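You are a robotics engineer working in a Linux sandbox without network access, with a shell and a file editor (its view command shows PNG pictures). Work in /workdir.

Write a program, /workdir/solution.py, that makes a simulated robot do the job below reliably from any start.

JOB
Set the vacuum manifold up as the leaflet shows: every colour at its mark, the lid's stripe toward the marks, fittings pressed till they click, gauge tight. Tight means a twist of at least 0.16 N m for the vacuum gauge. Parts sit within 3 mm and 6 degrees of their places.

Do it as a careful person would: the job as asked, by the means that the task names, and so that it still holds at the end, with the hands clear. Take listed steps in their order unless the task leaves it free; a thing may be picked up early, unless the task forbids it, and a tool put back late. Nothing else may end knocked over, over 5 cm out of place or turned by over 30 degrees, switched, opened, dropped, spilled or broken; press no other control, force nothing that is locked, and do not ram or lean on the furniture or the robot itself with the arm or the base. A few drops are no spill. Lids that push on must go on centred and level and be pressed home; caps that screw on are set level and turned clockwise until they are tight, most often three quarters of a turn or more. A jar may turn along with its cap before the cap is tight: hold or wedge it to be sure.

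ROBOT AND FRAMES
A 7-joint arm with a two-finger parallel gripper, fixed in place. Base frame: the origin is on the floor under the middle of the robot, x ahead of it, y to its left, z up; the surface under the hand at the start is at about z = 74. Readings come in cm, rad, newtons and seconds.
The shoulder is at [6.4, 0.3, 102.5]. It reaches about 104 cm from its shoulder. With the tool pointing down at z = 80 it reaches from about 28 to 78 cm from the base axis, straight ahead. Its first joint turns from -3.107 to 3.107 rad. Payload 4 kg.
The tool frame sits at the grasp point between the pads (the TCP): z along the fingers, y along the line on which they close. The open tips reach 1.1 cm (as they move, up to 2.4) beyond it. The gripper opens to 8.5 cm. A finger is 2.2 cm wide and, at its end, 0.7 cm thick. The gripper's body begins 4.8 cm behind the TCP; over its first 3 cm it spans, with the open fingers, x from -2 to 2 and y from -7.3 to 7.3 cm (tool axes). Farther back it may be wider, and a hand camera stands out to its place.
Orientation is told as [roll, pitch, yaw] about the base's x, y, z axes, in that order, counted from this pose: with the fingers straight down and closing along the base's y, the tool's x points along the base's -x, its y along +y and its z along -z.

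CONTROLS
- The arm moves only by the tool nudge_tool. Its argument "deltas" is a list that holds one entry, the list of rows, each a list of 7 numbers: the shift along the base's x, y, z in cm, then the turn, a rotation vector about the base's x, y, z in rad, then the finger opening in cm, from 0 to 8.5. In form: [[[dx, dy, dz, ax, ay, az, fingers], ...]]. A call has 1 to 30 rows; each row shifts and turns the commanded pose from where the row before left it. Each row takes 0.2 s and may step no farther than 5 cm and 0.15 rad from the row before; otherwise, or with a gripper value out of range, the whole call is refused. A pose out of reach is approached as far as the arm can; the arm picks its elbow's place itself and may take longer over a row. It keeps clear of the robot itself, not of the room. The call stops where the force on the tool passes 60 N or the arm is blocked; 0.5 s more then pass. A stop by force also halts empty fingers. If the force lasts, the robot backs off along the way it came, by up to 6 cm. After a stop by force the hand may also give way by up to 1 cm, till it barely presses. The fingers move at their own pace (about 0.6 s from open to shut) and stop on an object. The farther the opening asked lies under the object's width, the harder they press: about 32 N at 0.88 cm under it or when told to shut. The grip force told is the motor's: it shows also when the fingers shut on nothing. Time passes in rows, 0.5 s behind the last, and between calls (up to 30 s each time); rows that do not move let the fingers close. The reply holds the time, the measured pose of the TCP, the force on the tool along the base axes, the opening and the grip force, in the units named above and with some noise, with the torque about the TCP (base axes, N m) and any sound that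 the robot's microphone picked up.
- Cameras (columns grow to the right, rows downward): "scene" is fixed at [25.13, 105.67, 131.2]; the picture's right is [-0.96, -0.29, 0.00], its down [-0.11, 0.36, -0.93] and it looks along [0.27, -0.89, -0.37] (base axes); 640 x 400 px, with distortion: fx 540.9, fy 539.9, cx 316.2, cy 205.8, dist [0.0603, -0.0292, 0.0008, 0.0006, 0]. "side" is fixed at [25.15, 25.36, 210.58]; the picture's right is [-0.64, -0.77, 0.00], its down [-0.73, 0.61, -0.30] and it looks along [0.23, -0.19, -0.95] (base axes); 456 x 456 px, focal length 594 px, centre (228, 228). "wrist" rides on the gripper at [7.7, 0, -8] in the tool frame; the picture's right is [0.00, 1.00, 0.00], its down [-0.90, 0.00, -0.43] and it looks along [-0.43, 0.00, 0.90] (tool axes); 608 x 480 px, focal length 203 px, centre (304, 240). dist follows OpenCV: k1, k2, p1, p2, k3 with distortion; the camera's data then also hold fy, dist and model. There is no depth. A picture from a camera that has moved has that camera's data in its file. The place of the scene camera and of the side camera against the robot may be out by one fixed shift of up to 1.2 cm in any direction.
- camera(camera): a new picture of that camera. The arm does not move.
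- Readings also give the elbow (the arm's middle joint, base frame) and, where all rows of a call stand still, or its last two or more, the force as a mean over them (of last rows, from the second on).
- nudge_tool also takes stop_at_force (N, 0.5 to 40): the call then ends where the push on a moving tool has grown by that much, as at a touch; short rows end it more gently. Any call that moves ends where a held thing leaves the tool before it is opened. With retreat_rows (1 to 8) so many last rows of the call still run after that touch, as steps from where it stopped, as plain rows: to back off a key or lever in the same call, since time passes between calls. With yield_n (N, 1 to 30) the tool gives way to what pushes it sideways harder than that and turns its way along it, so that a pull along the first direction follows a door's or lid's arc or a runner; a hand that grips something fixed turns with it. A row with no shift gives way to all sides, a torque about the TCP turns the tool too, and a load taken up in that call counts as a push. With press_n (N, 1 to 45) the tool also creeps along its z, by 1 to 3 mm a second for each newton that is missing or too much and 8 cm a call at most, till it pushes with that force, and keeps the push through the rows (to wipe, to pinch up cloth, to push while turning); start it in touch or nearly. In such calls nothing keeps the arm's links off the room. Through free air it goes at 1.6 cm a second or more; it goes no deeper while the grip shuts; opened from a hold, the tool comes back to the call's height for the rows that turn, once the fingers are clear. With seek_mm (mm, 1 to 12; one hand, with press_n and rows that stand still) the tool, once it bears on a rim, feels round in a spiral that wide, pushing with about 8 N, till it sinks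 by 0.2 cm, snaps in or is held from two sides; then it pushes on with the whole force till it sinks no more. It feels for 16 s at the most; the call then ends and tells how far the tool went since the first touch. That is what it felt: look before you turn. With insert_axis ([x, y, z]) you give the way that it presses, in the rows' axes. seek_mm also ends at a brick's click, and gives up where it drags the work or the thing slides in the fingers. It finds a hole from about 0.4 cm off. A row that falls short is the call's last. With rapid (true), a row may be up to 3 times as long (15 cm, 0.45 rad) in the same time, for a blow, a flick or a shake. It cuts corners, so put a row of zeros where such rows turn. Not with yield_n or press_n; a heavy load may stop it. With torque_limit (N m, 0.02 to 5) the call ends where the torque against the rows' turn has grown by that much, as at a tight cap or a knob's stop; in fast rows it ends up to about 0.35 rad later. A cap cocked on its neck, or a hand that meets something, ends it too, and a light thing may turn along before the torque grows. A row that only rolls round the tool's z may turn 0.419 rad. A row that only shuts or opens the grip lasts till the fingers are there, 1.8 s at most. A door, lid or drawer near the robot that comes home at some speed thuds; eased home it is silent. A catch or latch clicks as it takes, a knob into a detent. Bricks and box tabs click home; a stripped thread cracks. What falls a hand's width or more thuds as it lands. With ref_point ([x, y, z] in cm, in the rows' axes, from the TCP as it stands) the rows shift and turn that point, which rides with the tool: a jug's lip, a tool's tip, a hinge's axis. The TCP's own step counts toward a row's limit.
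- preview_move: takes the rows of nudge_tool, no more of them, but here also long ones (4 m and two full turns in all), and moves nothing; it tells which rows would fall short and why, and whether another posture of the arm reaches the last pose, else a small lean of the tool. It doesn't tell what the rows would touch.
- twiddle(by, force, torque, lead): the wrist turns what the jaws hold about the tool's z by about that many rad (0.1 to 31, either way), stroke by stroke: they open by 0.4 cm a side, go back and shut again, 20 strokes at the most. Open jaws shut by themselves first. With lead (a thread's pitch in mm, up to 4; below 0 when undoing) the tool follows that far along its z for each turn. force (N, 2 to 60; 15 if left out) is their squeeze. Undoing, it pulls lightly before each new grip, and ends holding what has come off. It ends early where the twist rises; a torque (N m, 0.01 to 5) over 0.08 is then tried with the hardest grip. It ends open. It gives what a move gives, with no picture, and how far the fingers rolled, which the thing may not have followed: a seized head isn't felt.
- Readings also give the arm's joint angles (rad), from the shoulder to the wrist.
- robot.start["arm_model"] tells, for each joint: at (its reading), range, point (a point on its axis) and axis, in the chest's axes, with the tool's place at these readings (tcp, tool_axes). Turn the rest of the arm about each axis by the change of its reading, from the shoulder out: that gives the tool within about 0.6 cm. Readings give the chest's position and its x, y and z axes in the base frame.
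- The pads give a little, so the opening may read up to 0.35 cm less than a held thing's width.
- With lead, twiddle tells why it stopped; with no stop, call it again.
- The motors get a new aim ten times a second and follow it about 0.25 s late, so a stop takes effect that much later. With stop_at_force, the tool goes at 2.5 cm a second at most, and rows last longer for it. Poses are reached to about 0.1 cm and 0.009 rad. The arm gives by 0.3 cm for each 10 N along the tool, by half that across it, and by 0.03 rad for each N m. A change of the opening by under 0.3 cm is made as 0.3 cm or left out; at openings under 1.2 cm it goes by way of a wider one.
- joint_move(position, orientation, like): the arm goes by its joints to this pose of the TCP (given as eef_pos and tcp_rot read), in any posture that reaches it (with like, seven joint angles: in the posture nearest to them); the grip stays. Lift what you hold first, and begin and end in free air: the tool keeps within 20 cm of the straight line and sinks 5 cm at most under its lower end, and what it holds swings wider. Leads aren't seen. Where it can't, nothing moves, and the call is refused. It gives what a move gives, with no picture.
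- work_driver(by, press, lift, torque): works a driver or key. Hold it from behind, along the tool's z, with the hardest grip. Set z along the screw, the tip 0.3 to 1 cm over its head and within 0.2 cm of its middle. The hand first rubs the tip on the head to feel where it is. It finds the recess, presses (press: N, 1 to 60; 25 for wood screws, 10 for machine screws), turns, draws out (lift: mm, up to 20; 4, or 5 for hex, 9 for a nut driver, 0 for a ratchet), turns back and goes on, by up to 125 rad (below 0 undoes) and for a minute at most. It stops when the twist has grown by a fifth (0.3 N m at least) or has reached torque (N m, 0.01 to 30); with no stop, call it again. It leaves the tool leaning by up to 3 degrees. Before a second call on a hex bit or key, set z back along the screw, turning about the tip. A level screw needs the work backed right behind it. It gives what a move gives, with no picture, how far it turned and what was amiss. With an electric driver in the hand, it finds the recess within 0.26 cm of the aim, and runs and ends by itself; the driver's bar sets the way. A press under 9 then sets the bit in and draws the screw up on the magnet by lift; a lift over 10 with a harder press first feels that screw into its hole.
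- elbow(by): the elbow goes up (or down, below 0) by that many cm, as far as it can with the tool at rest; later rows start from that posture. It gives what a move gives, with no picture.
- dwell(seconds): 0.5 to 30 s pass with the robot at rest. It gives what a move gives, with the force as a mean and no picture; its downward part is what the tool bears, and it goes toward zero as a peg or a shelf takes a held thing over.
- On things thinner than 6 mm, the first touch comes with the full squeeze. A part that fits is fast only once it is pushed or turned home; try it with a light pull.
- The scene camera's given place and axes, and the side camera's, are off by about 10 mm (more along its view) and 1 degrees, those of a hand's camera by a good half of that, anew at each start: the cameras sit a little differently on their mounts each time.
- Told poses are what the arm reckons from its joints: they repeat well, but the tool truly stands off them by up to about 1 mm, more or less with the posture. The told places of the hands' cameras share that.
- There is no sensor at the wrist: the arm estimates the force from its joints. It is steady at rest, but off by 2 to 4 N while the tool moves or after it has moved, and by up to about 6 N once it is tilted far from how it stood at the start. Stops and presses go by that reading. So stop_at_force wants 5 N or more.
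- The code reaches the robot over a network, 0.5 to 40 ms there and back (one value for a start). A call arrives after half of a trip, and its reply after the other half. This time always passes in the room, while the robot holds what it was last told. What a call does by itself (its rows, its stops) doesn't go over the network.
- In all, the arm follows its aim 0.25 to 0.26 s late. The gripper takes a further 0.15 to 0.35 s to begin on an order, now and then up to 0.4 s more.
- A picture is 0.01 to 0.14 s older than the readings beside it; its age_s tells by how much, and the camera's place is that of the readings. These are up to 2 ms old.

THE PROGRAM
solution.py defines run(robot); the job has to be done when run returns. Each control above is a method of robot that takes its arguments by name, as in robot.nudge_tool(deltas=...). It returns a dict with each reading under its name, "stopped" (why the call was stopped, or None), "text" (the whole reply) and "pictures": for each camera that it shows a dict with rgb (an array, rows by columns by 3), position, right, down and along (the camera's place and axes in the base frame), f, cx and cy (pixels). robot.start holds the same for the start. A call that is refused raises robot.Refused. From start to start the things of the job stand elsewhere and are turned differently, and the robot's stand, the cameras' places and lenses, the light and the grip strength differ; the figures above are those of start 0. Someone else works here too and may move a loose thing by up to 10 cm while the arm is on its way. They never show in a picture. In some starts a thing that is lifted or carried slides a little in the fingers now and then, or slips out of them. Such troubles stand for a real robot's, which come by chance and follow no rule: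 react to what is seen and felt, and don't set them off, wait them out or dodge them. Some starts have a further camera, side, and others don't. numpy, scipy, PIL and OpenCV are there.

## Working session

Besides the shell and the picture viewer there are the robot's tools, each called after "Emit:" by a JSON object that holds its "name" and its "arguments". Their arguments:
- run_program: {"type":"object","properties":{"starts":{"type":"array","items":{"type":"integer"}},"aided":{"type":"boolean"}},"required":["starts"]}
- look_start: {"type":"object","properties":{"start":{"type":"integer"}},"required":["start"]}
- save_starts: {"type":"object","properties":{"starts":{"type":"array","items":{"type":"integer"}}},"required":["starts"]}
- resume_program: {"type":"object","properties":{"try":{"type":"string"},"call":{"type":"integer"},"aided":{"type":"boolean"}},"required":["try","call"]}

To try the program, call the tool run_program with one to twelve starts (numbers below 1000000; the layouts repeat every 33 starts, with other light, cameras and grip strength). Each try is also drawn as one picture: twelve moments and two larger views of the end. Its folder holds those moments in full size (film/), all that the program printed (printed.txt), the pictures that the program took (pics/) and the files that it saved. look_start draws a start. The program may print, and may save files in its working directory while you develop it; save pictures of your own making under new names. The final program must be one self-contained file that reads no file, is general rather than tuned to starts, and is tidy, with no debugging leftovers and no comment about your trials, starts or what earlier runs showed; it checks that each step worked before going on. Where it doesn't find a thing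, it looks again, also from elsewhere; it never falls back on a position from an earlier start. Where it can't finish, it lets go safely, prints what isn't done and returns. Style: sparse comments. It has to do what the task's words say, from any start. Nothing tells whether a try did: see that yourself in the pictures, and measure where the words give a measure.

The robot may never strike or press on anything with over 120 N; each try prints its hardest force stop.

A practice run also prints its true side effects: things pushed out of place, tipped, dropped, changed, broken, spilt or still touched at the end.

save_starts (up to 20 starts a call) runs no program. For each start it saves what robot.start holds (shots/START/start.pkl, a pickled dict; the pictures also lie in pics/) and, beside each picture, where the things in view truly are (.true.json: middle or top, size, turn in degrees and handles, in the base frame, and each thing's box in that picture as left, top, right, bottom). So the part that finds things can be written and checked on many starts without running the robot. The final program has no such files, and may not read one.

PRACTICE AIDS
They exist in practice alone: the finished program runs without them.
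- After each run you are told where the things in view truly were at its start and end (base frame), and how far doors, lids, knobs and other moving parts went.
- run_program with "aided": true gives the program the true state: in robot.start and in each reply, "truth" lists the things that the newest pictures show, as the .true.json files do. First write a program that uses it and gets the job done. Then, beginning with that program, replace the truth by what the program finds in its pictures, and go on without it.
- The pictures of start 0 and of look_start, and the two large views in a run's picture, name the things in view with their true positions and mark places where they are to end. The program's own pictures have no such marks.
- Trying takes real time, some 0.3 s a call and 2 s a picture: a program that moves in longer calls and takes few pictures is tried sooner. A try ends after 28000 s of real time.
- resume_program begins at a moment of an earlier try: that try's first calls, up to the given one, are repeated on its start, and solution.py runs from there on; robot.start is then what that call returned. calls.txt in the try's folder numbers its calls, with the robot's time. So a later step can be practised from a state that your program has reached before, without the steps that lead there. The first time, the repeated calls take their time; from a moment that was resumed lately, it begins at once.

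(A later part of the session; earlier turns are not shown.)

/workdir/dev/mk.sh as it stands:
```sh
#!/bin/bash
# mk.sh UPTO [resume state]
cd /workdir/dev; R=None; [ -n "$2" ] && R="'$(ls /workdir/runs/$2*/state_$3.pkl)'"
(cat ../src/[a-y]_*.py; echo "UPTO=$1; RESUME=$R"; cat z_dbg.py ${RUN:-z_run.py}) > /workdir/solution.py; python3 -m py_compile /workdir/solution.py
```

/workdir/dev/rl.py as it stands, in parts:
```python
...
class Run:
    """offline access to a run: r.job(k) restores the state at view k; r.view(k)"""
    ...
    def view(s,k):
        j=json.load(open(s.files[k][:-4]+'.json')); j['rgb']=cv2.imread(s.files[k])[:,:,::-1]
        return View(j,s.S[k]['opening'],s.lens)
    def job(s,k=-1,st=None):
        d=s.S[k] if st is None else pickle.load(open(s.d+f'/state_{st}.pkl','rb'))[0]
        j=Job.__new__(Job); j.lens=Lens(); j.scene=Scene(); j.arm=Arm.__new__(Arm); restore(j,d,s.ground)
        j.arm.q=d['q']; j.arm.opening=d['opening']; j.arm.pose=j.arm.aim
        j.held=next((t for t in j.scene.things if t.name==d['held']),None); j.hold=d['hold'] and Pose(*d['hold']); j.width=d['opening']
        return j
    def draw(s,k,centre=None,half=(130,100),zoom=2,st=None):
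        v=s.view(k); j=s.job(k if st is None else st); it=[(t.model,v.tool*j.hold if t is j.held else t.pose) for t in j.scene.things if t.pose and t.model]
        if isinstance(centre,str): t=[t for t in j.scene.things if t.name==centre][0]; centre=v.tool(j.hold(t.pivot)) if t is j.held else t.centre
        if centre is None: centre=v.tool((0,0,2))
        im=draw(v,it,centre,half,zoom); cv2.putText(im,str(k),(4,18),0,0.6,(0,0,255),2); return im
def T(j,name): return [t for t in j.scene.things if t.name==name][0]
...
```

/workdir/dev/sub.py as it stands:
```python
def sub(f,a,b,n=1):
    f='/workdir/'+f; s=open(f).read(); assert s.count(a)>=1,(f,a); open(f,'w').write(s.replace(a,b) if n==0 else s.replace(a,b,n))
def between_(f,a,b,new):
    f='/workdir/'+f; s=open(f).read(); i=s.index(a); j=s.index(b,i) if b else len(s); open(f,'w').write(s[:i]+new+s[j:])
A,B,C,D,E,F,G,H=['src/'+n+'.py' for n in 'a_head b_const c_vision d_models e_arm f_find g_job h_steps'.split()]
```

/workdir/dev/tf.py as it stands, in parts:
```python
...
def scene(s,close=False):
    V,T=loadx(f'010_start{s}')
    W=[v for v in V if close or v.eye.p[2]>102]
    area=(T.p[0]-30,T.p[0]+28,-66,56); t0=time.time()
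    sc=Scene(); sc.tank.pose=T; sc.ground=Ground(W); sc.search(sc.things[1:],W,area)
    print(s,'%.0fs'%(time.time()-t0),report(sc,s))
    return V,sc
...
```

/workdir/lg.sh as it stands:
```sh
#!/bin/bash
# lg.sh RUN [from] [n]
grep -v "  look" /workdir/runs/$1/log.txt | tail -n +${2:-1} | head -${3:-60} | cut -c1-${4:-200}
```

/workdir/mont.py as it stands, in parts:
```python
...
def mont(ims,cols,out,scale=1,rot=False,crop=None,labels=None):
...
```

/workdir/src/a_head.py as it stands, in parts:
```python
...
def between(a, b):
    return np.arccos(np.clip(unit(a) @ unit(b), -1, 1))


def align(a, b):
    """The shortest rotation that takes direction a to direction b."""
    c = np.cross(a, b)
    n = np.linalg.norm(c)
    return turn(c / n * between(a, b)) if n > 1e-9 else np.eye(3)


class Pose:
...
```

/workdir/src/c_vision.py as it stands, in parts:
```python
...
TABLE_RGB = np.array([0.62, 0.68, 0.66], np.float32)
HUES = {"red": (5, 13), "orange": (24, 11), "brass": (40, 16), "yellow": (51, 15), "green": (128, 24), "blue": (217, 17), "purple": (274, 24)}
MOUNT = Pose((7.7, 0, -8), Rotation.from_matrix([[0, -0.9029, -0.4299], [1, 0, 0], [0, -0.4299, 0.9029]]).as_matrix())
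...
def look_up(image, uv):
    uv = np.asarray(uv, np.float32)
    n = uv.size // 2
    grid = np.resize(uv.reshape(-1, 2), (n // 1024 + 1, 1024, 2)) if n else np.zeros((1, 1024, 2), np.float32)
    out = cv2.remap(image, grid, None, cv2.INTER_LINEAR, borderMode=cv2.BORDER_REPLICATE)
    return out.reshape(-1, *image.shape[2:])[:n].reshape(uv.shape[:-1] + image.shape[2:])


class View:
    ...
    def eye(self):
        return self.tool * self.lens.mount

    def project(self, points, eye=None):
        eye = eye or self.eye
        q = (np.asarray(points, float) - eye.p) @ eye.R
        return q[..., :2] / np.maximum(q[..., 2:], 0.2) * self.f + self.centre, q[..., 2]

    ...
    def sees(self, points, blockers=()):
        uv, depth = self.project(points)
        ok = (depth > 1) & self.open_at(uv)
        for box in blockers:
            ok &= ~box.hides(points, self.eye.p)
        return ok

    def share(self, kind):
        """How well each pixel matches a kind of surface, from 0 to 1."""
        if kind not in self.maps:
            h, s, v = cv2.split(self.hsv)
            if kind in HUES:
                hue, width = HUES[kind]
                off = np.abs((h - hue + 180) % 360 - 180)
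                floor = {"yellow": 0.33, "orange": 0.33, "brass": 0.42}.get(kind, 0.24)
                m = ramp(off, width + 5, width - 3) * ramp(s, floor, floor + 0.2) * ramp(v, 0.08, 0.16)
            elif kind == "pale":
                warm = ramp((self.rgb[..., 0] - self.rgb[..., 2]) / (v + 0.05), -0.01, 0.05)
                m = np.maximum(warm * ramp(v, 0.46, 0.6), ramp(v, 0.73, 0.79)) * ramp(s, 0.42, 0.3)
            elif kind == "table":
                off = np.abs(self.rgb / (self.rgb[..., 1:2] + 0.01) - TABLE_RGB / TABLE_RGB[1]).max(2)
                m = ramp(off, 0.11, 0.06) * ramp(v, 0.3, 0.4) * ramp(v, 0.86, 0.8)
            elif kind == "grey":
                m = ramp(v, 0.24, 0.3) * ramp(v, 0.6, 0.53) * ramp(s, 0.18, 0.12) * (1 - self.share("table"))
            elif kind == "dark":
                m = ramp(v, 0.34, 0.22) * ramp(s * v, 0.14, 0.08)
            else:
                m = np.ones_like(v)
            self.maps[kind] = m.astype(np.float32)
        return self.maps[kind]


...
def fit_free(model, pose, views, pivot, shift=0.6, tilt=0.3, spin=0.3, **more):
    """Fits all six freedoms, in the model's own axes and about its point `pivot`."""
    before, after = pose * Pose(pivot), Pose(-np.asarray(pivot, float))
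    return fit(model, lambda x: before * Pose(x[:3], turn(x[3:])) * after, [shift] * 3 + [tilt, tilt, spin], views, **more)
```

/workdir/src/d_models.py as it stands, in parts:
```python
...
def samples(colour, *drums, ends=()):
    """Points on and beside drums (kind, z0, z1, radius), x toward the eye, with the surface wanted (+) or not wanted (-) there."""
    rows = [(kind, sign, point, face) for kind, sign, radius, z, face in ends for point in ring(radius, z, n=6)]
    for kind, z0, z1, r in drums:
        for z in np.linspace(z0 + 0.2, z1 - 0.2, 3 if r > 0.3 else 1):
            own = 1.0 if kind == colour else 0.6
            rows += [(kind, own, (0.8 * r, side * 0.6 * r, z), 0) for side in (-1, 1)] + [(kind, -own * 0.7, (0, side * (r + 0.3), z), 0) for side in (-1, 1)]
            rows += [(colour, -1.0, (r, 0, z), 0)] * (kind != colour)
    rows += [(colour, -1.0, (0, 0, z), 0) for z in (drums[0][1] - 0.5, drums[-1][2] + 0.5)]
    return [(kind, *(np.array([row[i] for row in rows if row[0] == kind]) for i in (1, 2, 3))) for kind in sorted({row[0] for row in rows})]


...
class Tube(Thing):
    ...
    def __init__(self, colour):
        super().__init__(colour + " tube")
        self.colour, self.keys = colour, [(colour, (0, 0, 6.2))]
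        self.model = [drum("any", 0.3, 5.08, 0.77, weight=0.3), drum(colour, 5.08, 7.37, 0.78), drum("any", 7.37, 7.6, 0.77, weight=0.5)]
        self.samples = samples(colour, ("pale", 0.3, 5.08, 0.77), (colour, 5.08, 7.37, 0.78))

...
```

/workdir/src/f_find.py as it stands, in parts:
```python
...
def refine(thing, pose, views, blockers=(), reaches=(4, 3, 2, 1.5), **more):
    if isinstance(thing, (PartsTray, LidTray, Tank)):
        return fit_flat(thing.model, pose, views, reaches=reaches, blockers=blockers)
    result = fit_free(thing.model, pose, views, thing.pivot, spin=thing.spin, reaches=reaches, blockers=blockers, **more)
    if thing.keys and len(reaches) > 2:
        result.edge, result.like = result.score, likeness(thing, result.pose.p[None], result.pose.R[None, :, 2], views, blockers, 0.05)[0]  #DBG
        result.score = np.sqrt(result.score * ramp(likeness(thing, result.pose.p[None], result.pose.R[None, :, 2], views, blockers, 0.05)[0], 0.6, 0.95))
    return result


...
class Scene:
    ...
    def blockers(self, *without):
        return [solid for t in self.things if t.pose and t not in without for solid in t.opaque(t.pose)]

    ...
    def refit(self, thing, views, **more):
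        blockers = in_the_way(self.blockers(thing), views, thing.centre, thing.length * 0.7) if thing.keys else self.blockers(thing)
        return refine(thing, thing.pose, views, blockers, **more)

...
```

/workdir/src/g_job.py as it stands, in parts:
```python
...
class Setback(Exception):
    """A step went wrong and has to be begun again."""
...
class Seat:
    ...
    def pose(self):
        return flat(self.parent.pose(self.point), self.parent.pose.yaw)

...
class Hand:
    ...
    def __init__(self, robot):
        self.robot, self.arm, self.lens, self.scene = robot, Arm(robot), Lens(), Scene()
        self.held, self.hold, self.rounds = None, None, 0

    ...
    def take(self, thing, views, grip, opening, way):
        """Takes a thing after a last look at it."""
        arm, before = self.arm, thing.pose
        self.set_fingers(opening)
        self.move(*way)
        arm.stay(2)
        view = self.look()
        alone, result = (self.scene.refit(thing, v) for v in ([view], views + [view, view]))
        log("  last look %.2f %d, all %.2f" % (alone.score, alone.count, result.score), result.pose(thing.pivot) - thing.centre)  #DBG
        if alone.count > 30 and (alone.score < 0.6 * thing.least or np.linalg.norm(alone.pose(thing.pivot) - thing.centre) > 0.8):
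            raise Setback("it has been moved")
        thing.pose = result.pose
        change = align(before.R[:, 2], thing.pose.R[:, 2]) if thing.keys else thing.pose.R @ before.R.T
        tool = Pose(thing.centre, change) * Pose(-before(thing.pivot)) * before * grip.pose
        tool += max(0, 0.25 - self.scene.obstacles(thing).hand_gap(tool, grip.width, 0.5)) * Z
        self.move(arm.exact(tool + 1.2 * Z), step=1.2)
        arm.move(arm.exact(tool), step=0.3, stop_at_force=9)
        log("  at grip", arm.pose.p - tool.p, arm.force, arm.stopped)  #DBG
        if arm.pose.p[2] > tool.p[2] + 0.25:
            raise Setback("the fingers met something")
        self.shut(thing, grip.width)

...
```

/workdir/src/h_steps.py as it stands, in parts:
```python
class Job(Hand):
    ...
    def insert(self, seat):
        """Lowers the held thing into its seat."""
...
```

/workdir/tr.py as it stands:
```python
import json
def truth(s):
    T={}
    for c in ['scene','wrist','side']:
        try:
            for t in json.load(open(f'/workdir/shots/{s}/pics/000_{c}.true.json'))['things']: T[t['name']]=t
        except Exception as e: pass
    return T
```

```bash
cd /workdir; ./lg.sh 020_start1 1 300 170 | grep -v "refit\|searched\|sight\|hold\|hover" | head -90
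```

```text
 236     0 green tube attempt 0
 240   510   at [71.55 20.38 75.25] [0.03 0.01 1.  ] yaw -0.2 merit 0.44 seat [69.15 -5.65 75.71]
 240   510   grip cost 0.00 open 2.66 lean 2 [0.  0.  8.9] axis [ 0.  0. -1.] tried 1
 244   520   last look 0.14 44, all 0.33 [0.01 0.   0.  ]
 244   520   SETBACK it has been moved
 247   523 green tube attempt 1
 252   529   at [71.95 20.27 75.29] [-0.02  0.03  1.  ] yaw -0.1 merit 0.44 seat [69.15 -5.65 75.71]
 252   529   grip cost 0.00 open 2.66 lean 2 [0.  0.  8.9] axis [ 0.  0. -1.] tried 1
 256   534   last look 0.34 45, all 0.35 [-0. -0.  0.]
 258   536   at grip [0.02 0.03 0.01] [-0.2 -0.7  1.1] None
 259   538   shut 1.55 of 1.56 43.8 [-0.5 -0.8  2.9] None
 268   549   over [ 0.03 -0.04  2.67] tilt [-0.1  0.2] F [-0.1  0.7  3.3]
 269   551   lowered [ 0.02 -0.04  1.17] tilt [-0.1  0.2] F [-0.8 -0.2  2.6] False
 271   554   down [ 0.02 -0.02 -0.29] tilt [-0.1  0.2] F [-0.9  0.9  0.8] False
 275   558 green tube attempt 2
 280   565   at [69.25 -5.46 75.56] [-0.01 -0.03  1.  ] yaw -92.1 merit 0.55 seat [69.14 -5.6  75.71]
 280   565 MARK green tube True real 38
 280   565 blue tube attempt 0
 284   571   at [71.99 28.94 75.36] [-0.03 -0.02  1.  ] yaw -0.2 merit 0.45 seat [ 68.83 -12.19  75.69]
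 284   571   grip cost 0.00 open 2.66 lean 2 [0.  0.  8.9] axis [ 0.  0. -1.] tried 1
 288   576   last look 0.30 47, all 0.32 [-0.01 -0.01 -0.02]
 290   580   at grip [0.05 0.   0.03] [-1.1  1.4  1.3] None
 291   581   shut 1.55 of 1.56 44.1 [-0.9  1.   1.3] None
 301   594   over [-0.05 -0.01  2.73] tilt [-0.2 -0.1] F [0.4 0.  2.3]
 302   597   lowered [-0.04 -0.01  1.24] tilt [-0.2 -0.1] F [-0.4 -0.2  3.2] False
 304   599   down [-0.05 -0.01 -0.19] tilt [-0.2 -0.1] F [-0.7 -0.3  3.9] False
 308   604 blue tube attempt 1
 313   608   at [ 68.96 -12.42  75.67] [0.   0.04 1.  ] yaw -167.5 merit 0.54 seat [ 68.86 -12.19  75.69]
 313   608 MARK blue tube True real 65
 313   608 purple tube attempt 0
 317   614   at [71.74 16.22 75.38] [-0. -0.  1.] yaw -0.2 merit 0.60 seat [ 68.71 -15.48  75.67]
 317   614   grip cost 0.00 open 2.66 lean 0 [0.  0.  8.9] axis [ 0.  0. -1.] tried 1
 321   623   last look 0.00 45, all 0.00 [ 0.03 -0.01  0.02]
 321   623   SETBACK it has been moved
 323   625 purple tube attempt 1
 328   630   at [71.74 16.22 75.38] [-0. -0.  1.] yaw -0.2 merit 0.53 seat [ 68.71 -15.48  75.67]
 328   630   grip cost 0.00 open 2.66 lean 0 [0.  0.  8.9] axis [ 0.  0. -1.] tried 1
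 332   634   last look 0.00 46, all 0.10 [ 0.12  0.02 -0.2 ]
 332   634   SETBACK it has been moved
 334   636 purple tube attempt 2
 339   641   at [71.74 16.22 75.38] [-0. -0.  1.] yaw -0.2 merit 0.63 seat [ 68.71 -15.48  75.67]
 339   641   grip cost 0.00 open 2.66 lean 0 [0.  0.  8.9] axis [ 0.  0. -1.] tried 1
 343   646   last look 0.00 46, all 0.09 [ 0.08  0.03 -0.16]
 343   646   SETBACK it has been moved
 345   648 purple tube attempt 3
 350   653   at [71.74 16.22 75.38] [-0. -0.  1.] yaw -0.2 merit 0.64 seat [ 68.71 -15.48  75.67]
 350   653   grip cost 0.00 open 2.66 lean 0 [0.  0.  8.9] axis [ 0.  0. -1.] tried 1
 354   657   last look 0.00 44, all 0.15 [ 0.11 -0.01 -0.15]
 354   657   SETBACK it has been moved
 356   659 purple tube attempt 4
 361   664   at [71.74 16.22 75.38] [-0. -0.  1.] yaw -0.2 merit 0.61 seat [ 68.71 -15.48  75.67]
 361   664   grip cost 0.00 open 2.66 lean 0 [0.  0.  8.9] axis [ 0.  0. -1.] tried 1
 365   668   last look 0.00 46, all 0.12 [ 0.09  0.   -0.13]
 365   668   SETBACK it has been moved
 367   670 MARK purple tube False real 103
```

```bash
cd /workdir/dev; grep -n "look" ../runs/020_start1/log.txt | grep -v last | awk '{printf "%s:%s ", $2,$5}'; grep -A9 "purple tube attempt 0" ../runs/020_start1/log.txt | cut -c1-150; python3 - <<'E'
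from rl import *
r=Run('020_start1')
ks=[i for i,s in enumerate(r.S) if s['calls'] in (315,317,321)]
ks2=[i for i,s in enumerate(r.S) if s['calls'] in (238,240,244)]
mont([r.draw(k,'purple tube',(60,50),4) for k in ks]+[r.draw(k,'green tube',(60,50),4) for k in ks2],3,'/workdir/v/a.png')
E
```

```text
238:0 240:1 244:2 250:3 252:4 256:5 262:6 264:7 266:8 278:9 280:10 282:11 284:12 288:13 294:14 297:15 299:16 311:17 313:18 315:19 317:20 321:21 326:22 328:23 332:24 337:25 339:26 343:27 348:28 350:29 354:30 359:31 361:32 365:33  313   608 purple tube attempt 0
 315   612   look 19
 317   614   look 20
 317   614   refit parts tray 0.72 1192 [-0.04  0.02 -0.01]
 317   614   refit purple tube 0.18 152 [-0.13 -0.03 -0.17]
 317   614   searched ['purple tube', 'red stopcock'] missing ['red stopcock']
 317   614   at [71.74 16.22 75.38] [-0. -0.  1.] yaw -0.2 merit 0.60 seat [ 68.71 -15.48  75.67]
 317   614   grip cost 0.00 open 2.66 lean 0 [0.  0.  8.9] axis [ 0.  0. -1.] tried 1
 321   623   look 21
 321   623   last look 0.00 45, all 0.00 [ 0.03 -0.01  0.02]
```

View /workdir/v/a.png

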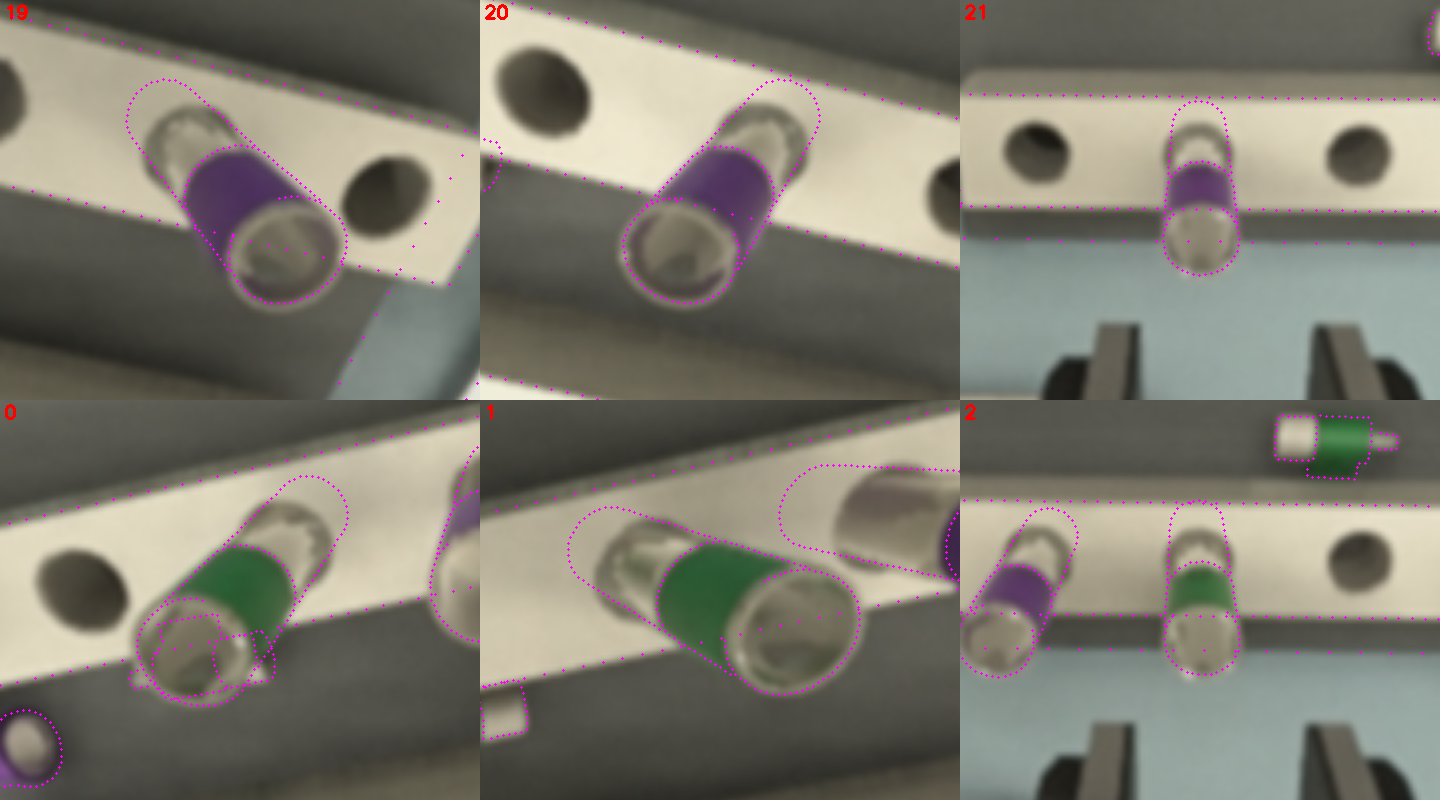

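```bash
cd /workdir/dev; python3 - <<'E'
from sub import *
sub(D,'''            rows += [(kind, own, (0.8 * r, side * 0.6 * r, z), 0) for side in (-1, 1)] + [(kind, -own * 0.7, (0, side * (r + 0.3), z), 0) for side in (-1, 1)]
''','''            for side in (-1, 1) if kind != "any" else ():
                rows += [(kind, own, (0.8 * r, side * 0.6 * r, z), 0), (kind, -own * 0.7, (0, side * (r + 0.3), z), 0)]
''')
sub(D,'samples(colour, ("pale", 0.3, 5.08, 0.77), (colour, 5.08, 7.37, 0.78))','samples(colour, ("any", 2.5, 4.7, 0.77), (colour, 5.08, 7.37, 0.78))')
sub(F,'''    if thing.keys and len(reaches) > 2:
''','''    if thing.keys and len(reaches) > 2:
        if between(result.pose.R[:, 2], Z) < 0.06:
            plumb = Pose(result.pose(thing.pivot), align(result.pose.R[:, 2], Z) @ result.pose.R) * Pose(-np.array(thing.pivot))
            result = fit_free(thing.model, plumb, views, thing.pivot, tilt=1e-4, spin=thing.spin, reaches=reaches[-2:], blockers=blockers)
''')
E
python3 - <<'E'
from rl import *
r=Run('020_start1')
for name,ks in (('purple tube',(19,20,21)),('green tube',(0,1,2)),('green tube',(9,10)),('blue tube',(11,12,13)),('blue tube',(17,18))):
    j=r.job(ks[-1]); t=T(j,name); vs=[r.view(k) for k in ks]
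    for v in [vs[:2]]+[[v] for v in vs]:
        f=j.scene.refit(t,v); print(name,len(v),'%.2f %.2f %.2f'%(f.edge,f.like,f.score),f.count,f.pose.p,f.pose.R[:2,2])
E
```

```text
purple tube 2 0.36 0.70 0.32 164 [71.7  16.23 75.39] [-0. -0.]
purple tube 1 0.46 0.76 0.46 78 [71.62 16.06 74.97] [ 0. -0.]
purple tube 1 0.40 0.62 0.14 85 [71.89 16.14 75.69] [-0. -0.]
purple tube 1 0.46 0.66 0.28 45 [72.12 16.26 75.41] [-0.06 -0.01]
green tube 2 0.48 0.83 0.56 174 [71.72 20.43 75.25] [0. 0.]
green tube 1 0.50 0.80 0.54 77 [71.7  20.56 75.  ] [0. 0.]
green tube 1 0.58 0.85 0.64 89 [71.65 20.29 74.99] [ 0. -0.]
green tube 1 0.42 0.67 0.28 48 [71.86 20.44 75.21] [-0. -0.]
green tube 2 0.52 0.95 0.72 216 [69.21 -5.62 75.53] [0. 0.]
green tube 1 0.55 0.94 0.73 107 [69.19 -5.66 75.57] [-0. -0.]
green tube 1 0.53 0.96 0.73 109 [69.19 -5.63 75.48] [-0. -0.]
blue tube 2 0.46 0.84 0.56 168 [71.83 28.85 75.3 ] [-0. -0.]
blue tube 1 0.61 0.88 0.70 69 [71.93 28.74 74.99] [-0. -0.]
blue tube 1 0.50 0.82 0.56 90 [71.88 28.98 75.06] [-0.  0.]
blue tube 1 0.56 0.73 0.45 49 [71.89 28.83 75.03] [-0. -0.]
blue tube 2 0.53 0.95 0.72 218 [ 68.97 -12.16  75.55] [ 0. -0.]
blue tube 1 0.58 0.97 0.76 96 [ 68.92 -12.31  75.31] [ 0. -0.]
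blue tube 1 0.56 0.97 0.75 117 [ 68.97 -12.08  75.38] [-0.  0.]
```

```bash
cd /workdir/dev; python3 - <<'E'
from rl import *
r=Run('020_start1')
j=r.job(21); t=T(j,'purple tube')
for k in (20,21):
    view=r.view(k); origins=t.pose.p[None]; axes=t.pose.R[None,:,2]
    ray = view.eye.p - origins - t.pivot[2] * axes; side=np.cross(axes,ray); side/=np.linalg.norm(side); frames=np.stack([np.cross(side,axes),side,axes],1)
    for kind,sign,local,face in t.samples:
        pts=origins[:,None]+local@frames; uv=view.project(pts)[0]
        for s,l,sh,hsv,se in zip(sign,local,look_up(view.share(kind),uv)[0],look_up(view.hsv,uv)[0],view.sees(pts,j.scene.blockers(t))[0]):
            if (s>0)!=(sh>0.5): print(k,kind,s,l,'%.2f'%sh,hsv,se)
E
```

```text
20 purple 1.0 [ 0.62 -0.47  5.28] 0.00 [306.7    0.21   0.4 ] True
20 purple 1.0 [0.62 0.47 5.28] 0.13 [288.11   0.27   0.39] True
20 purple 1.0 [ 0.62 -0.47  6.22] 0.15 [292.41   0.27   0.39] True
20 purple 1.0 [0.62 0.47 6.22] 0.44 [281.71   0.33   0.41] True
20 purple 1.0 [ 0.62 -0.47  7.17] 0.00 [315.17   0.18   0.41] True
20 purple 1.0 [0.62 0.47 7.17] 0.00 [300.91   0.19   0.4 ] True
21 purple 1.0 [ 0.62 -0.47  5.28] 0.00 [291.     0.15   0.49] True
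21 purple 1.0 [0.62 0.47 5.28] 0.00 [281.73   0.15   0.48] True
21 purple 1.0 [ 0.62 -0.47  6.22] 0.38 [291.42   0.32   0.43] True
21 purple 1.0 [0.62 0.47 6.22] 0.46 [290.02   0.33   0.41] True
21 purple 1.0 [ 0.62 -0.47  7.17] 0.00 [304.2    0.22   0.44] True
21 purple 1.0 [0.62 0.47 7.17] 0.00 [308.31   0.2    0.42] True
```

```bash
cd /workdir/dev; python3 - <<'E'
from rl import *
r=Run('020_start1')
j=r.job(21); t=T(j,'purple tube'); ims=[]
for k in (19,20,21):
    view=r.view(k); origins=t.pose.p[None]; axes=t.pose.R[None,:,2]
    ray = view.eye.p - origins - t.pivot[2] * axes; side=np.cross(axes,ray); side/=np.linalg.norm(side); frames=np.stack([np.cross(side,axes),side,axes],1)
    im=draw(view,[],t.centre,35,7); c=view.project(t.centre)[0]
    for kind,sign,local,face in t.samples:
        for s,u in zip(sign,view.project(origins[:,None]+local@frames)[0][0]): cv2.circle(im,tuple(((u-c+35)*7).astype(int).tolist()),3,(0,255,0) if s>0 else (0,0,255),-1)
    ims.append(im)
mont(ims,3,'/workdir/v/a.png')
E
```

```text
(no output)
```

View /workdir/v/a.png

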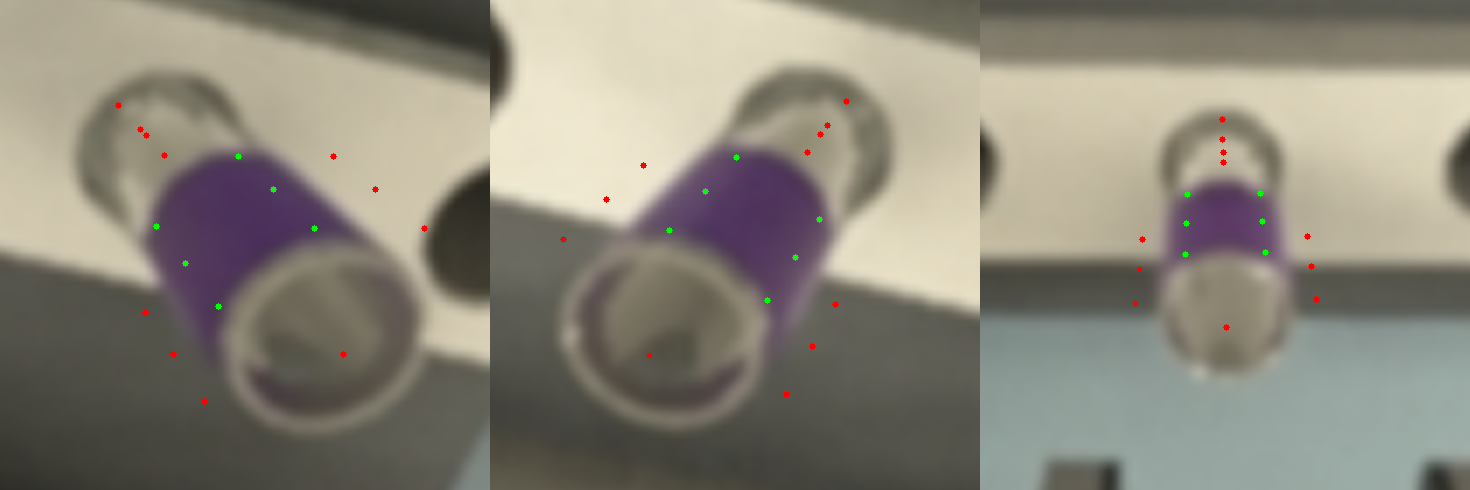

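```bash
cd /workdir/dev; python3 - <<'E'
from rl import *
im=cv2.imread('/workdir/v/a.png')[:,:,::-1]
for x,y in ((715,195),(750,210),(785,255),(200,230),(1222,222)): p=im[y,x]; print(p,cv2.cvtColor(np.float32([[p/255]]),cv2.COLOR_RGB2HSV)[0,0])
r=Run('020_start1'); print(r.lens.table, r.view(20).lens.gain)
E
```

```text
[87 62 99] [280.54   0.37   0.39]
[79 51 92] [280.98   0.45   0.36]
[89 64 94] [290.     0.32   0.37]
[80 55 90] [282.86   0.39   0.35]
[ 92  58 100] [288.57   0.42   0.39]
[0.91 1.   0.99] 0.9369807243347168
```

```bash
cd /workdir/dev; python3 - <<'E'
from sub import *
sub(C,'"purple": (274, 24)','"purple": (282, 30)')
sub(C,'"brass": 0.42}','"brass": 0.42, "purple": 0.12}')
sub(G,'''        if alone.count > 30 and (alone.score < 0.6 * thing.least or np.linalg.norm(alone.pose(thing.pivot) - thing.centre) > 0.8):
            raise Setback("it has been moved")
        thing.pose = result.pose
''','''        if alone.count < 30 or alone.score > 0.6 * thing.least and np.linalg.norm(alone.pose(thing.pivot) - thing.centre) < 0.8:
            thing.pose = result.pose
        elif np.linalg.norm(self.doubted - thing.centre) > 0.4:
            self.doubted = thing.centre
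            raise Setback("it has been moved")
''')
sub(G,'self.held, self.hold, self.rounds = None, None, 0','self.held, self.hold, self.rounds, self.doubted = None, None, 0, np.zeros(3)')
E
python3 - <<'E'
from rl import *
r=Run('020_start1')
for name,ks in (('purple tube',(19,20,21)),):
    j=r.job(ks[-1]); t=T(j,name); vs=[r.view(k) for k in ks]
    for v in [vs[:2]]+[[v] for v in vs]:
        f=j.scene.refit(t,v); print(name,len(v),'%.2f %.2f %.2f'%(f.edge,f.like,f.score),f.count,f.pose.p,f.pose.R[:2,2])
E
./mk.sh 9 020_start1 313
```

```text
purple tube 2 0.52 0.85 0.61 164 [71.71 16.23 75.39] [-0.  0.]
purple tube 1 0.68 0.89 0.75 78 [71.62 16.05 74.95] [ 0. -0.]
purple tube 1 0.57 0.79 0.55 83 [71.88 16.15 75.67] [-0. -0.]
purple tube 1 0.61 0.76 0.52 47 [71.88 16.21 75.13] [-0.  0.]
```

Emit:
{"name": "resume_program", "arguments": {"try": "020_start1", "call": 313}}

```text
start 1: the program ran to its end; ended at 1222 s after 330 calls; force stops 0; side effects: none; picture: runs/021_start1/film.png
truly, at the start (base frame, cm): manifold tank middle [68.4, -10.3, 79.1], turned -93.0 degrees; collection rack middle [81.5, -45.6, 78.8], turned -32.0 degrees; manifold lid middle [64.0, -41.2, 76.4], turned -88.0 degrees; red collection tube middle [71.7, 24.7, 79.2], turned -90.0 degrees; yellow collection tube middle [71.7, 12.1, 79.2], turned -90.0 degrees; green collection tube middle [71.7, 20.5, 79.2], turned -90.0 degrees; blue collection tube middle [71.7, 28.9, 79.2], turned -90.0 degrees; purple collection tube middle [71.7, 16.3, 79.2], turned -90.0 degrees; red stopcock middle [55.4, 12.1, 77.1], turned -90.0 degrees; red filter column middle [47.8, 20.9, 74.8], turned -157.0 degrees; yellow stopcock middle [58.7, 23.9, 75.6], turned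 -70.0 degrees; yellow filter column middle [60.4, 14.2, 75.9], turned -20.0 degrees; green stopcock middle [69.2, 24.2, 75.6], turned -2.0 degrees; green filter column middle [48.8, 13.3, 75.2], turned -179.0 degrees; blanking plug middle [47.7, -30.3, 74.6], turned 74.0 degrees; blue stopcock middle [53.5, 24.5, 75.6], turned 13.0 degrees
truly, at the end (base frame, cm): manifold tank middle [68.4, -10.3, 79.1], turned -92.0 degrees; collection rack middle [69.0, -7.2, 79.3], turned -92.0 degrees; manifold lid middle [68.6, -13.7, 85.4], turned -92.0 degrees; red collection tube middle [69.5, 1.0, 79.5], turned -77.0 degrees; yellow collection tube middle [69.3, -2.3, 79.5], turned 118.0 degrees; green collection tube middle [69.1, -5.5, 79.5], turned -157.0 degrees; blue collection tube middle [68.9, -12.1, 79.5], turned 103.0 degrees; purple collection tube middle [68.7, -15.4, 79.5], turned 156.0 degrees; red stopcock middle [55.4, 12.1, 77.1], turned -90.0 degrees; red filter column middle [47.8, 20.9, 74.8], turned -157.0 degrees; yellow stopcock middle [58.7, 23.9, 75.6], turned -70.0 degrees; yellow filter column middle [60.4, 14.2, 75.9], turned -20.0 degrees; green stopcock middle [69.2, 24.2, 75.6], turned -2.0 degrees; green filter column middle [48.8, 13.3, 75.2], turned -179.0 degrees; blanking plug middle [47.7, -30.3, 74.6], turned 74.0 degrees; blue stopcock middle [53.5, 24.5, 75.6], turned 13.0 degrees
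failed lid
```

```bash
cd /workdir; ./lg.sh 021_start1 1 300 190 | grep -v "refit" | sed -n '/lid attempt 0/,$p' | head -70
```

```text
 345   654 lid attempt 0
 349   657   searched ['red stopcock'] missing ['red stopcock']
 349   657   at [ 64.03 -41.32  75.18] [0.04 0.   1.  ] yaw -88.6 merit 0.82 seat [68.96 -7.22 83.6 ]
 349   657   grip cost 0.12 open 6.90 lean 7 [-0.12  0.    2.88] axis [-0.12  0.   -0.99] tried 1
 353   663   last look 0.86 335, all 0.83 [-0.03  0.1  -0.05]
 355   666   at grip [ 0.02 -0.11  0.01] [-0.3 -0.3  1.8] None
 356   667   shut 5.80 of 5.80 43.6 [ 0.1 -0.5  1.5] None
 359   669   hold firm 0.41 314 [ 0.02  0.14  0.01 -0.   -0.01  0.   -0.  ] slid 0.78 [ 0.11  0.02  0.68  0.   -0.    0.   -0.  ]
 360   673   SETBACK stopped in row 15: the held thing left the tool; the commanded pose is now the measured one
 362   675 lid attempt 1
 377   711   searched ['lid', 'red stopcock'] missing ['lid', 'red stopcock']
 401   761   searched ['lid', 'red stopcock'] missing ['red stopcock']
 405   766   searched ['lid', 'red stopcock'] missing ['lid', 'red stopcock']
 419   793   searched ['lid', 'red stopcock'] missing ['lid', 'red stopcock']
 429   806   SETBACK not found
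 431   818 lid attempt 2
 435   822   searched ['lid'] missing ['lid']
 449   851   searched ['lid'] missing []
 453   855   searched ['lid'] missing ['lid']
 467   882   searched ['lid'] missing ['lid']
 481   907   searched ['lid'] missing ['lid']
 495   940   searched ['lid'] missing ['lid']
 505   952   SETBACK not found
 507   965 lid attempt 3
 511   969   searched ['lid'] missing ['lid']
 525   998   searched ['lid'] missing ['lid']
 539  1026   searched ['lid'] missing []
 543  1031   searched ['lid'] missing ['lid']
 557  1055   searched ['lid'] missing ['lid']
 571  1088   searched ['lid'] missing ['lid']
 581  1099   SETBACK not found
 583  1111 lid attempt 4
 587  1116   searched ['lid'] missing ['lid']
 601  1144   searched ['lid'] missing ['lid']
 615  1176   at [ 56.02 -10.45  76.63] [-0.62 -0.    0.79] yaw -20.9 merit 0.54 seat [68.85 -7.25 83.77]
 615  1176   grip cost 0.00 open 6.90 lean 38 [0.   0.   2.76] axis [ 0.  0. -1.] tried 1
 619  1182   last look 0.40 344, all 0.43 [0.03 0.06 0.04]
 621  1184   at grip [-0.02 -0.01  0.05] [-1.1  0.2 -1.1] None
 622  1186   shut 5.80 of 5.80 43.5 [-1.   0.3 -0.7] None
 625  1188   hold firm 0.29 299 [-0.    0.02  0.01  0.    0.   -0.01  0.  ] slid 0.29 [-0.02  0.02  0.03  0.    0.   -0.01  0.  ]
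 628  1200   hold firm 0.28 300 [-0. -0.  0.  0.  0.  0. -0.] slid 0.25 [ 0.31  0.05 -0.26  0.   -0.    0.01 -0.  ]
 628  1200   sight tank 0.00 0 0 0
 628  1200   hover error [ 0.67  0.62 -1.36  0.   -0.01  0.  ]
 630  1202   hold firm 0.34 302 [ 0.02 -0.   -0.01  0.    0.01  0.   -0.  ] slid 0.35 [ 0.06  0.01 -0.05  0.    0.01  0.   -0.  ]
 630  1202   sight tank 0.00 0 0 0
 630  1202   hover error [ 0.04  0.04 -0.04 -0.02 -0.    0.  ]
 632  1204   over [ 0.03 -0.05  1.08] tilt [-0.4  0.2] F [ 0.  -0.6 -0.3]
 633  1205   lowered [-0.01 -0.01  0.14] tilt [-0.5  0.7] F [-0.8 -0.3  1.8] False
 634  1208   push 12 {} {'stopped': None}
 634  1208   pressed 12 [-0.03  0.06 -0.07] tilt [-0.8  1. ] F [-2.8  0.7 10.1] False
 635  1210   push 18 {} {'stopped': None}
 635  1210   pressed 18 [-0.03  0.07 -0.07] tilt [-0.8  0.9] F [-4.8  0.7 15.6] False
 636  1212   push 25 {} {'stopped': None}
 636  1212   pressed 25 [-0.03  0.07 -0.08] tilt [-0.9  0.8] F [-7.3  0.8 22.5] False
 637  1214   push 32 {} {'stopped': None}
 637  1214   pressed 32 [-0.03  0.08 -0.08] tilt [-0.9  0.7] F [-10.2   0.9  30.5] False
 638  1216   push 40 {} {'stopped': None}
 638  1216   pressed 40 [-0.03  0.09 -0.09] tilt [-0.9  0.6] F [-12.6   1.1  37.3] False
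 639  1217   eased [-0.04  0.08 -0.1 ] tilt [-0.8  0.4] F [-12.6   1.2  37.3]
 643  1222 MARK lid False real 931
```

```bash
cd /workdir/dev; sed -n '/^35[5-9]\|^36[0-2]/p' ../runs/021_start1/replies.txt | sed 's/joint angles.*chest axes/.../' | cut -c1-330;  python3 - <<'E'
from rl import *
r=Run('021_start1')
ks=[i for i,s in enumerate(r.S) if s['calls'] in (353,359,613,615,619,625)]
mont([r.draw(k,None,(240,200),1.0) for k in ks],3,'/workdir/v/a.png')
E
```

```text
355 nudge_tool {'stop_at_force': 9} 4 clock: 665.7 | eef_pos: [64.11, -41.2, 78.02] | tcp_rot: [-0.012, -0.126, -1.541] | force: [-0.3, -0.3, 1.8] | torque: [0.0, -0.13, 0.08] | opening: 6.91 | gripper_force: 0.0 | ...: [[1.0, 0.0, 0.0], [0.0, 1.0, 0.0], [0.0, 0.0, 1.0]]
356 nudge_tool {} 1 clock: 667.3 | eef_pos: [64.12, -41.09, 78.03] | tcp_rot: [-0.014, -0.126, -1.543] | force: [0.1, -0.5, 1.5] | mean force: [-0.97, 0.35, 1.92] | torque: [0.22, -0.19, -0.02] | opening: 5.8 | gripper_force: 43.6 | ...: [[1.0, 0.0, 0.0], [0.0, 1.0, 0.0], [0.0, 0.0, 1.0]]
357 nudge_tool {} 3 clock: 668.4 | eef_pos: [64.13, -41.14, 79.03] | tcp_rot: [-0.014, -0.126, -1.543] | force: [-0.2, 0.4, -0.5] | torque: [-0.06, -0.23, -0.16] | opening: 5.8 | gripper_force: 43.9 | ...: [[1.0, 0.0, 0.0], [0.0, 1.0, 0.0], [0.0, 0.0, 1.0]]
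358 nudge_tool {} 2 clock: 669.3 | eef_pos: [64.13, -41.07, 81.05] | tcp_rot: [-0.014, -0.126, -1.543] | force: [-0.8, -0.2, 0.6] | torque: [0.07, -0.27, 0.11] | opening: 5.8 | gripper_force: 43.8 | ...: [[1.0, 0.0, 0.0], [0.0, 1.0, 0.0], [0.0, 0.0, 1.0]]
359 camera {'camera': 'wrist'} 0 taken
360 nudge_tool {} 17 clock: 673.1 | eef_pos: [68.03, -15.05, 90.78] | tcp_rot: [-0.01, -0.118, -1.596] | force: [-0.7, 0.7, 2.6] | torque: [-0.06, -0.34, 0.13] | opening: 0.0 | gripper_force: 34.7 | ...: [[1.0, 0.0001, 0.0], [-0.0001, 1.0, 0.0], [0.0, 0.0, 1.0]] | stopped in row 15: the held thing left the tool; the commanded po
361 nudge_tool {} 1 clock: 674.2 | eef_pos: [68.03, -15.05, 90.78] | tcp_rot: [-0.01, -0.118, -1.596] | force: [-0.7, 0.8, 2.6] | mean force: [-0.74, 0.77, 2.6] | torque: [-0.07, -0.35, 0.13] | opening: 0.61 | gripper_force: 0.0 | ...: [[1.0, 0.0, 0.0], [0.0, 1.0, 0.0], [0.0, 0.0, 1.0]]
362 nudge_tool {} 2 clock: 675.1 | eef_pos: [68.02, -15.04, 97.75] | tcp_rot: [-0.009, -0.117, -1.596] | force: [-0.2, -0.9, 1.6] | torque: [0.0, -0.19, 0.07] | opening: 0.61 | gripper_force: 0.1 | ...: [[1.0, 0.0, -0.0001], [0.0, 1.0, 0.0], [0.0001, 0.0, 1.0]]
```

View /workdir/v/a.png

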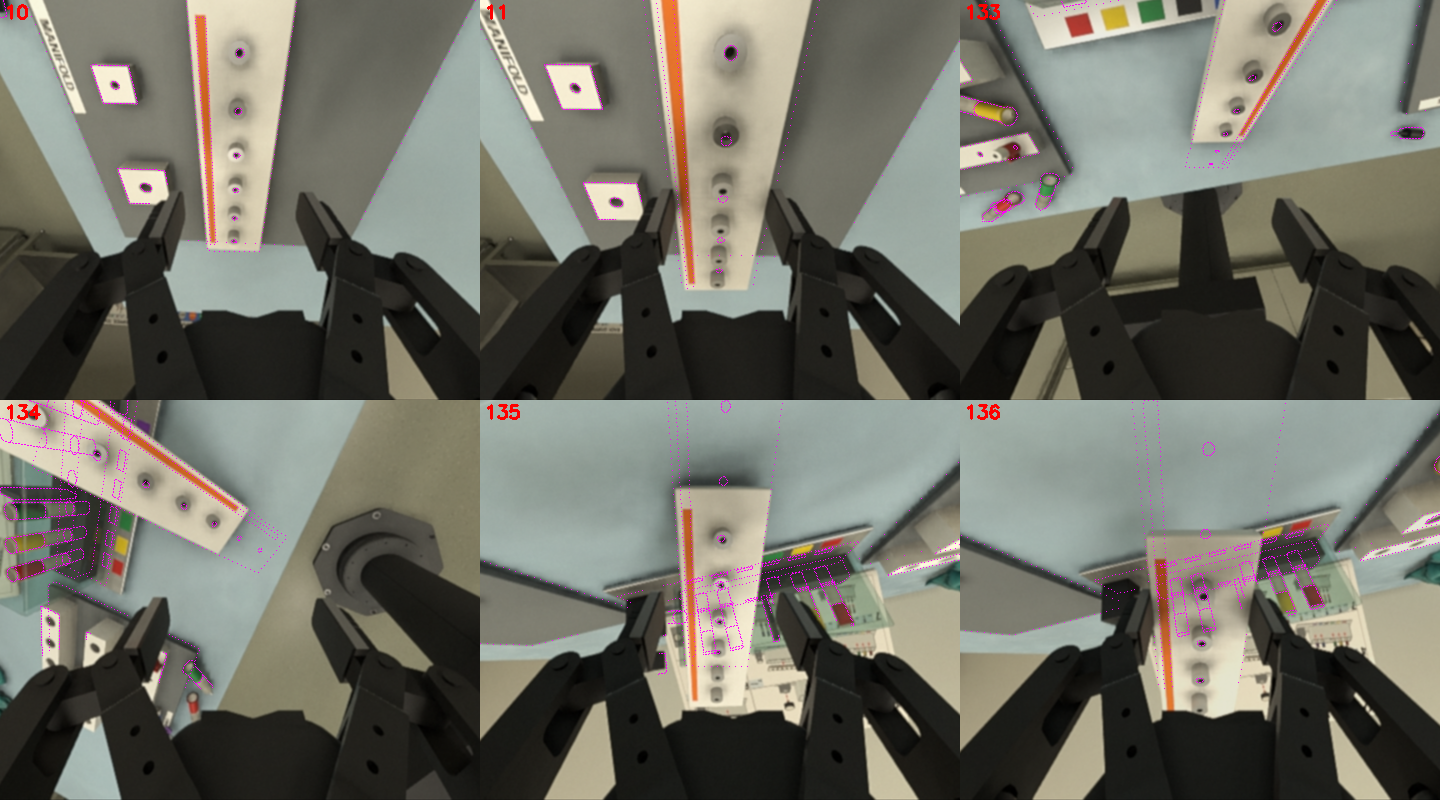

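```bash
cd /workdir/dev; python3 - <<'E'
import sys; sys.path.insert(0,'/workdir')
from tr import truth
import glob,collections
for s in range(33):
    T=truth(s)
    print(s,[(k.split()[0][0]+k.split()[-1][0],t['centre'][2],t['tilt']) for k,t in T.items() if ('column' in k or 'stopcock' in k or 'plug' in k) and (t['tilt']<60 or t['tilt']>120)], [(k.split()[-1],t['tilt']) for k,t in T.items() if ('lid' in k or 'rack' in k or 'tube' in k) and t['tilt']>1])
E
cat tf.py
```

```text
0 [] []
1 [('rs', 77.1, 0)] [('rack', 5)]
2 [('yc', 78.9, 0)] [('rack', 5)]
3 [] [('rack', 6)]
4 [('yc', 78.9, 0)] []
5 [('rc', 78.9, 0)] [('rack', 5)]
6 [] []
7 [('rs', 77.1, 0)] []
8 [] []
9 [] []
10 [] [('rack', 4)]
11 [] []
12 [] [('rack', 5)]
13 [] []
14 [] [('rack', 4)]
15 [('gs', 77.1, 0)] [('rack', 4)]
16 [] []
17 [] []
18 [] [('rack', 4)]
19 [] []
20 [] [('rack', 4)]
21 [] [('rack', 4)]
22 [('gc', 78.9, 0)] [('rack', 5)]
23 [('gc', 78.9, 0)] [('rack', 5)]
24 [('gc', 78.9, 0)] [('rack', 5)]
25 [] [('rack', 5)]
26 [('ys', 75.3, 127)] [('rack', 7)]
27 [('rs', 77.1, 0)] []
28 [] []
29 [] []
30 [] []
31 [] [('rack', 7)]
32 [] [('rack', 4)]
from lib import *
from tr import truth
import time
NAMES={'rack':'collection rack','lid':'manifold lid','plug':'blanking plug'}
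def terr(th,tr):
    n=NAMES.get(th.name,th.name.replace(' tube',' collection tube').replace(' column',' filter column'))
    if n not in tr or th.pose is None: return None
    c=th.pose({Rack:(0,0,3.93),Lid:(0,0,1.33),Stopcock:(.29,0,1.6)}.get(type(th),(0,0,th.length/2))); return np.linalg.norm(c-tr[n]['centre'])
def short(th): return th.name.split()[0][:3]+(th.name.split()[-1][:3].title() if ' ' in th.name else '')
def report(sc,s):
    tr=truth(s%33); line=[]
    for th in sc.things[2:]:
        e=terr(th,tr)
        if th.pose is None: line.append(short(th)+' NONE')
        elif e is not None and e>.3: line.append('%s %.2f e%.2f!'%(short(th),th.merit,e))
        elif th.merit<.45: line.append('%s %.2f'%(short(th),th.merit))
    return ' | '.join(line)
def scene(s,close=False):
    V,T=loadx(f'010_start{s}')
    W=[v for v in V if close or v.eye.p[2]>102]
    area=(T.p[0]-30,T.p[0]+28,-66,56); t0=time.time()
    sc=Scene(); sc.tank.pose=T; sc.ground=Ground(W); sc.search(sc.things[1:],W,area)
    print(s,'%.0fs'%(time.time()-t0),report(sc,s))
    return V,sc
if __name__=='__main__':
    import lib
    if os.environ.get('V'): lib.VERBOSE=1
    ims=[]
    for s in sys.argv[2:]:
        V,sc=scene(int(s),sys.argv[1]=='c'); items=[(o.model,o.pose) for o in sc.things if o.model and o.pose]
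        ims+=[draw(V[-9],items,sc.parts_tray.pose([6,0,1]),(128,110),3),draw(V[-3],items,sc.lid_tray.pose([0,0,1]),(192,165),2)]
    mont(ims[:4],2,'../v/a.png')
```

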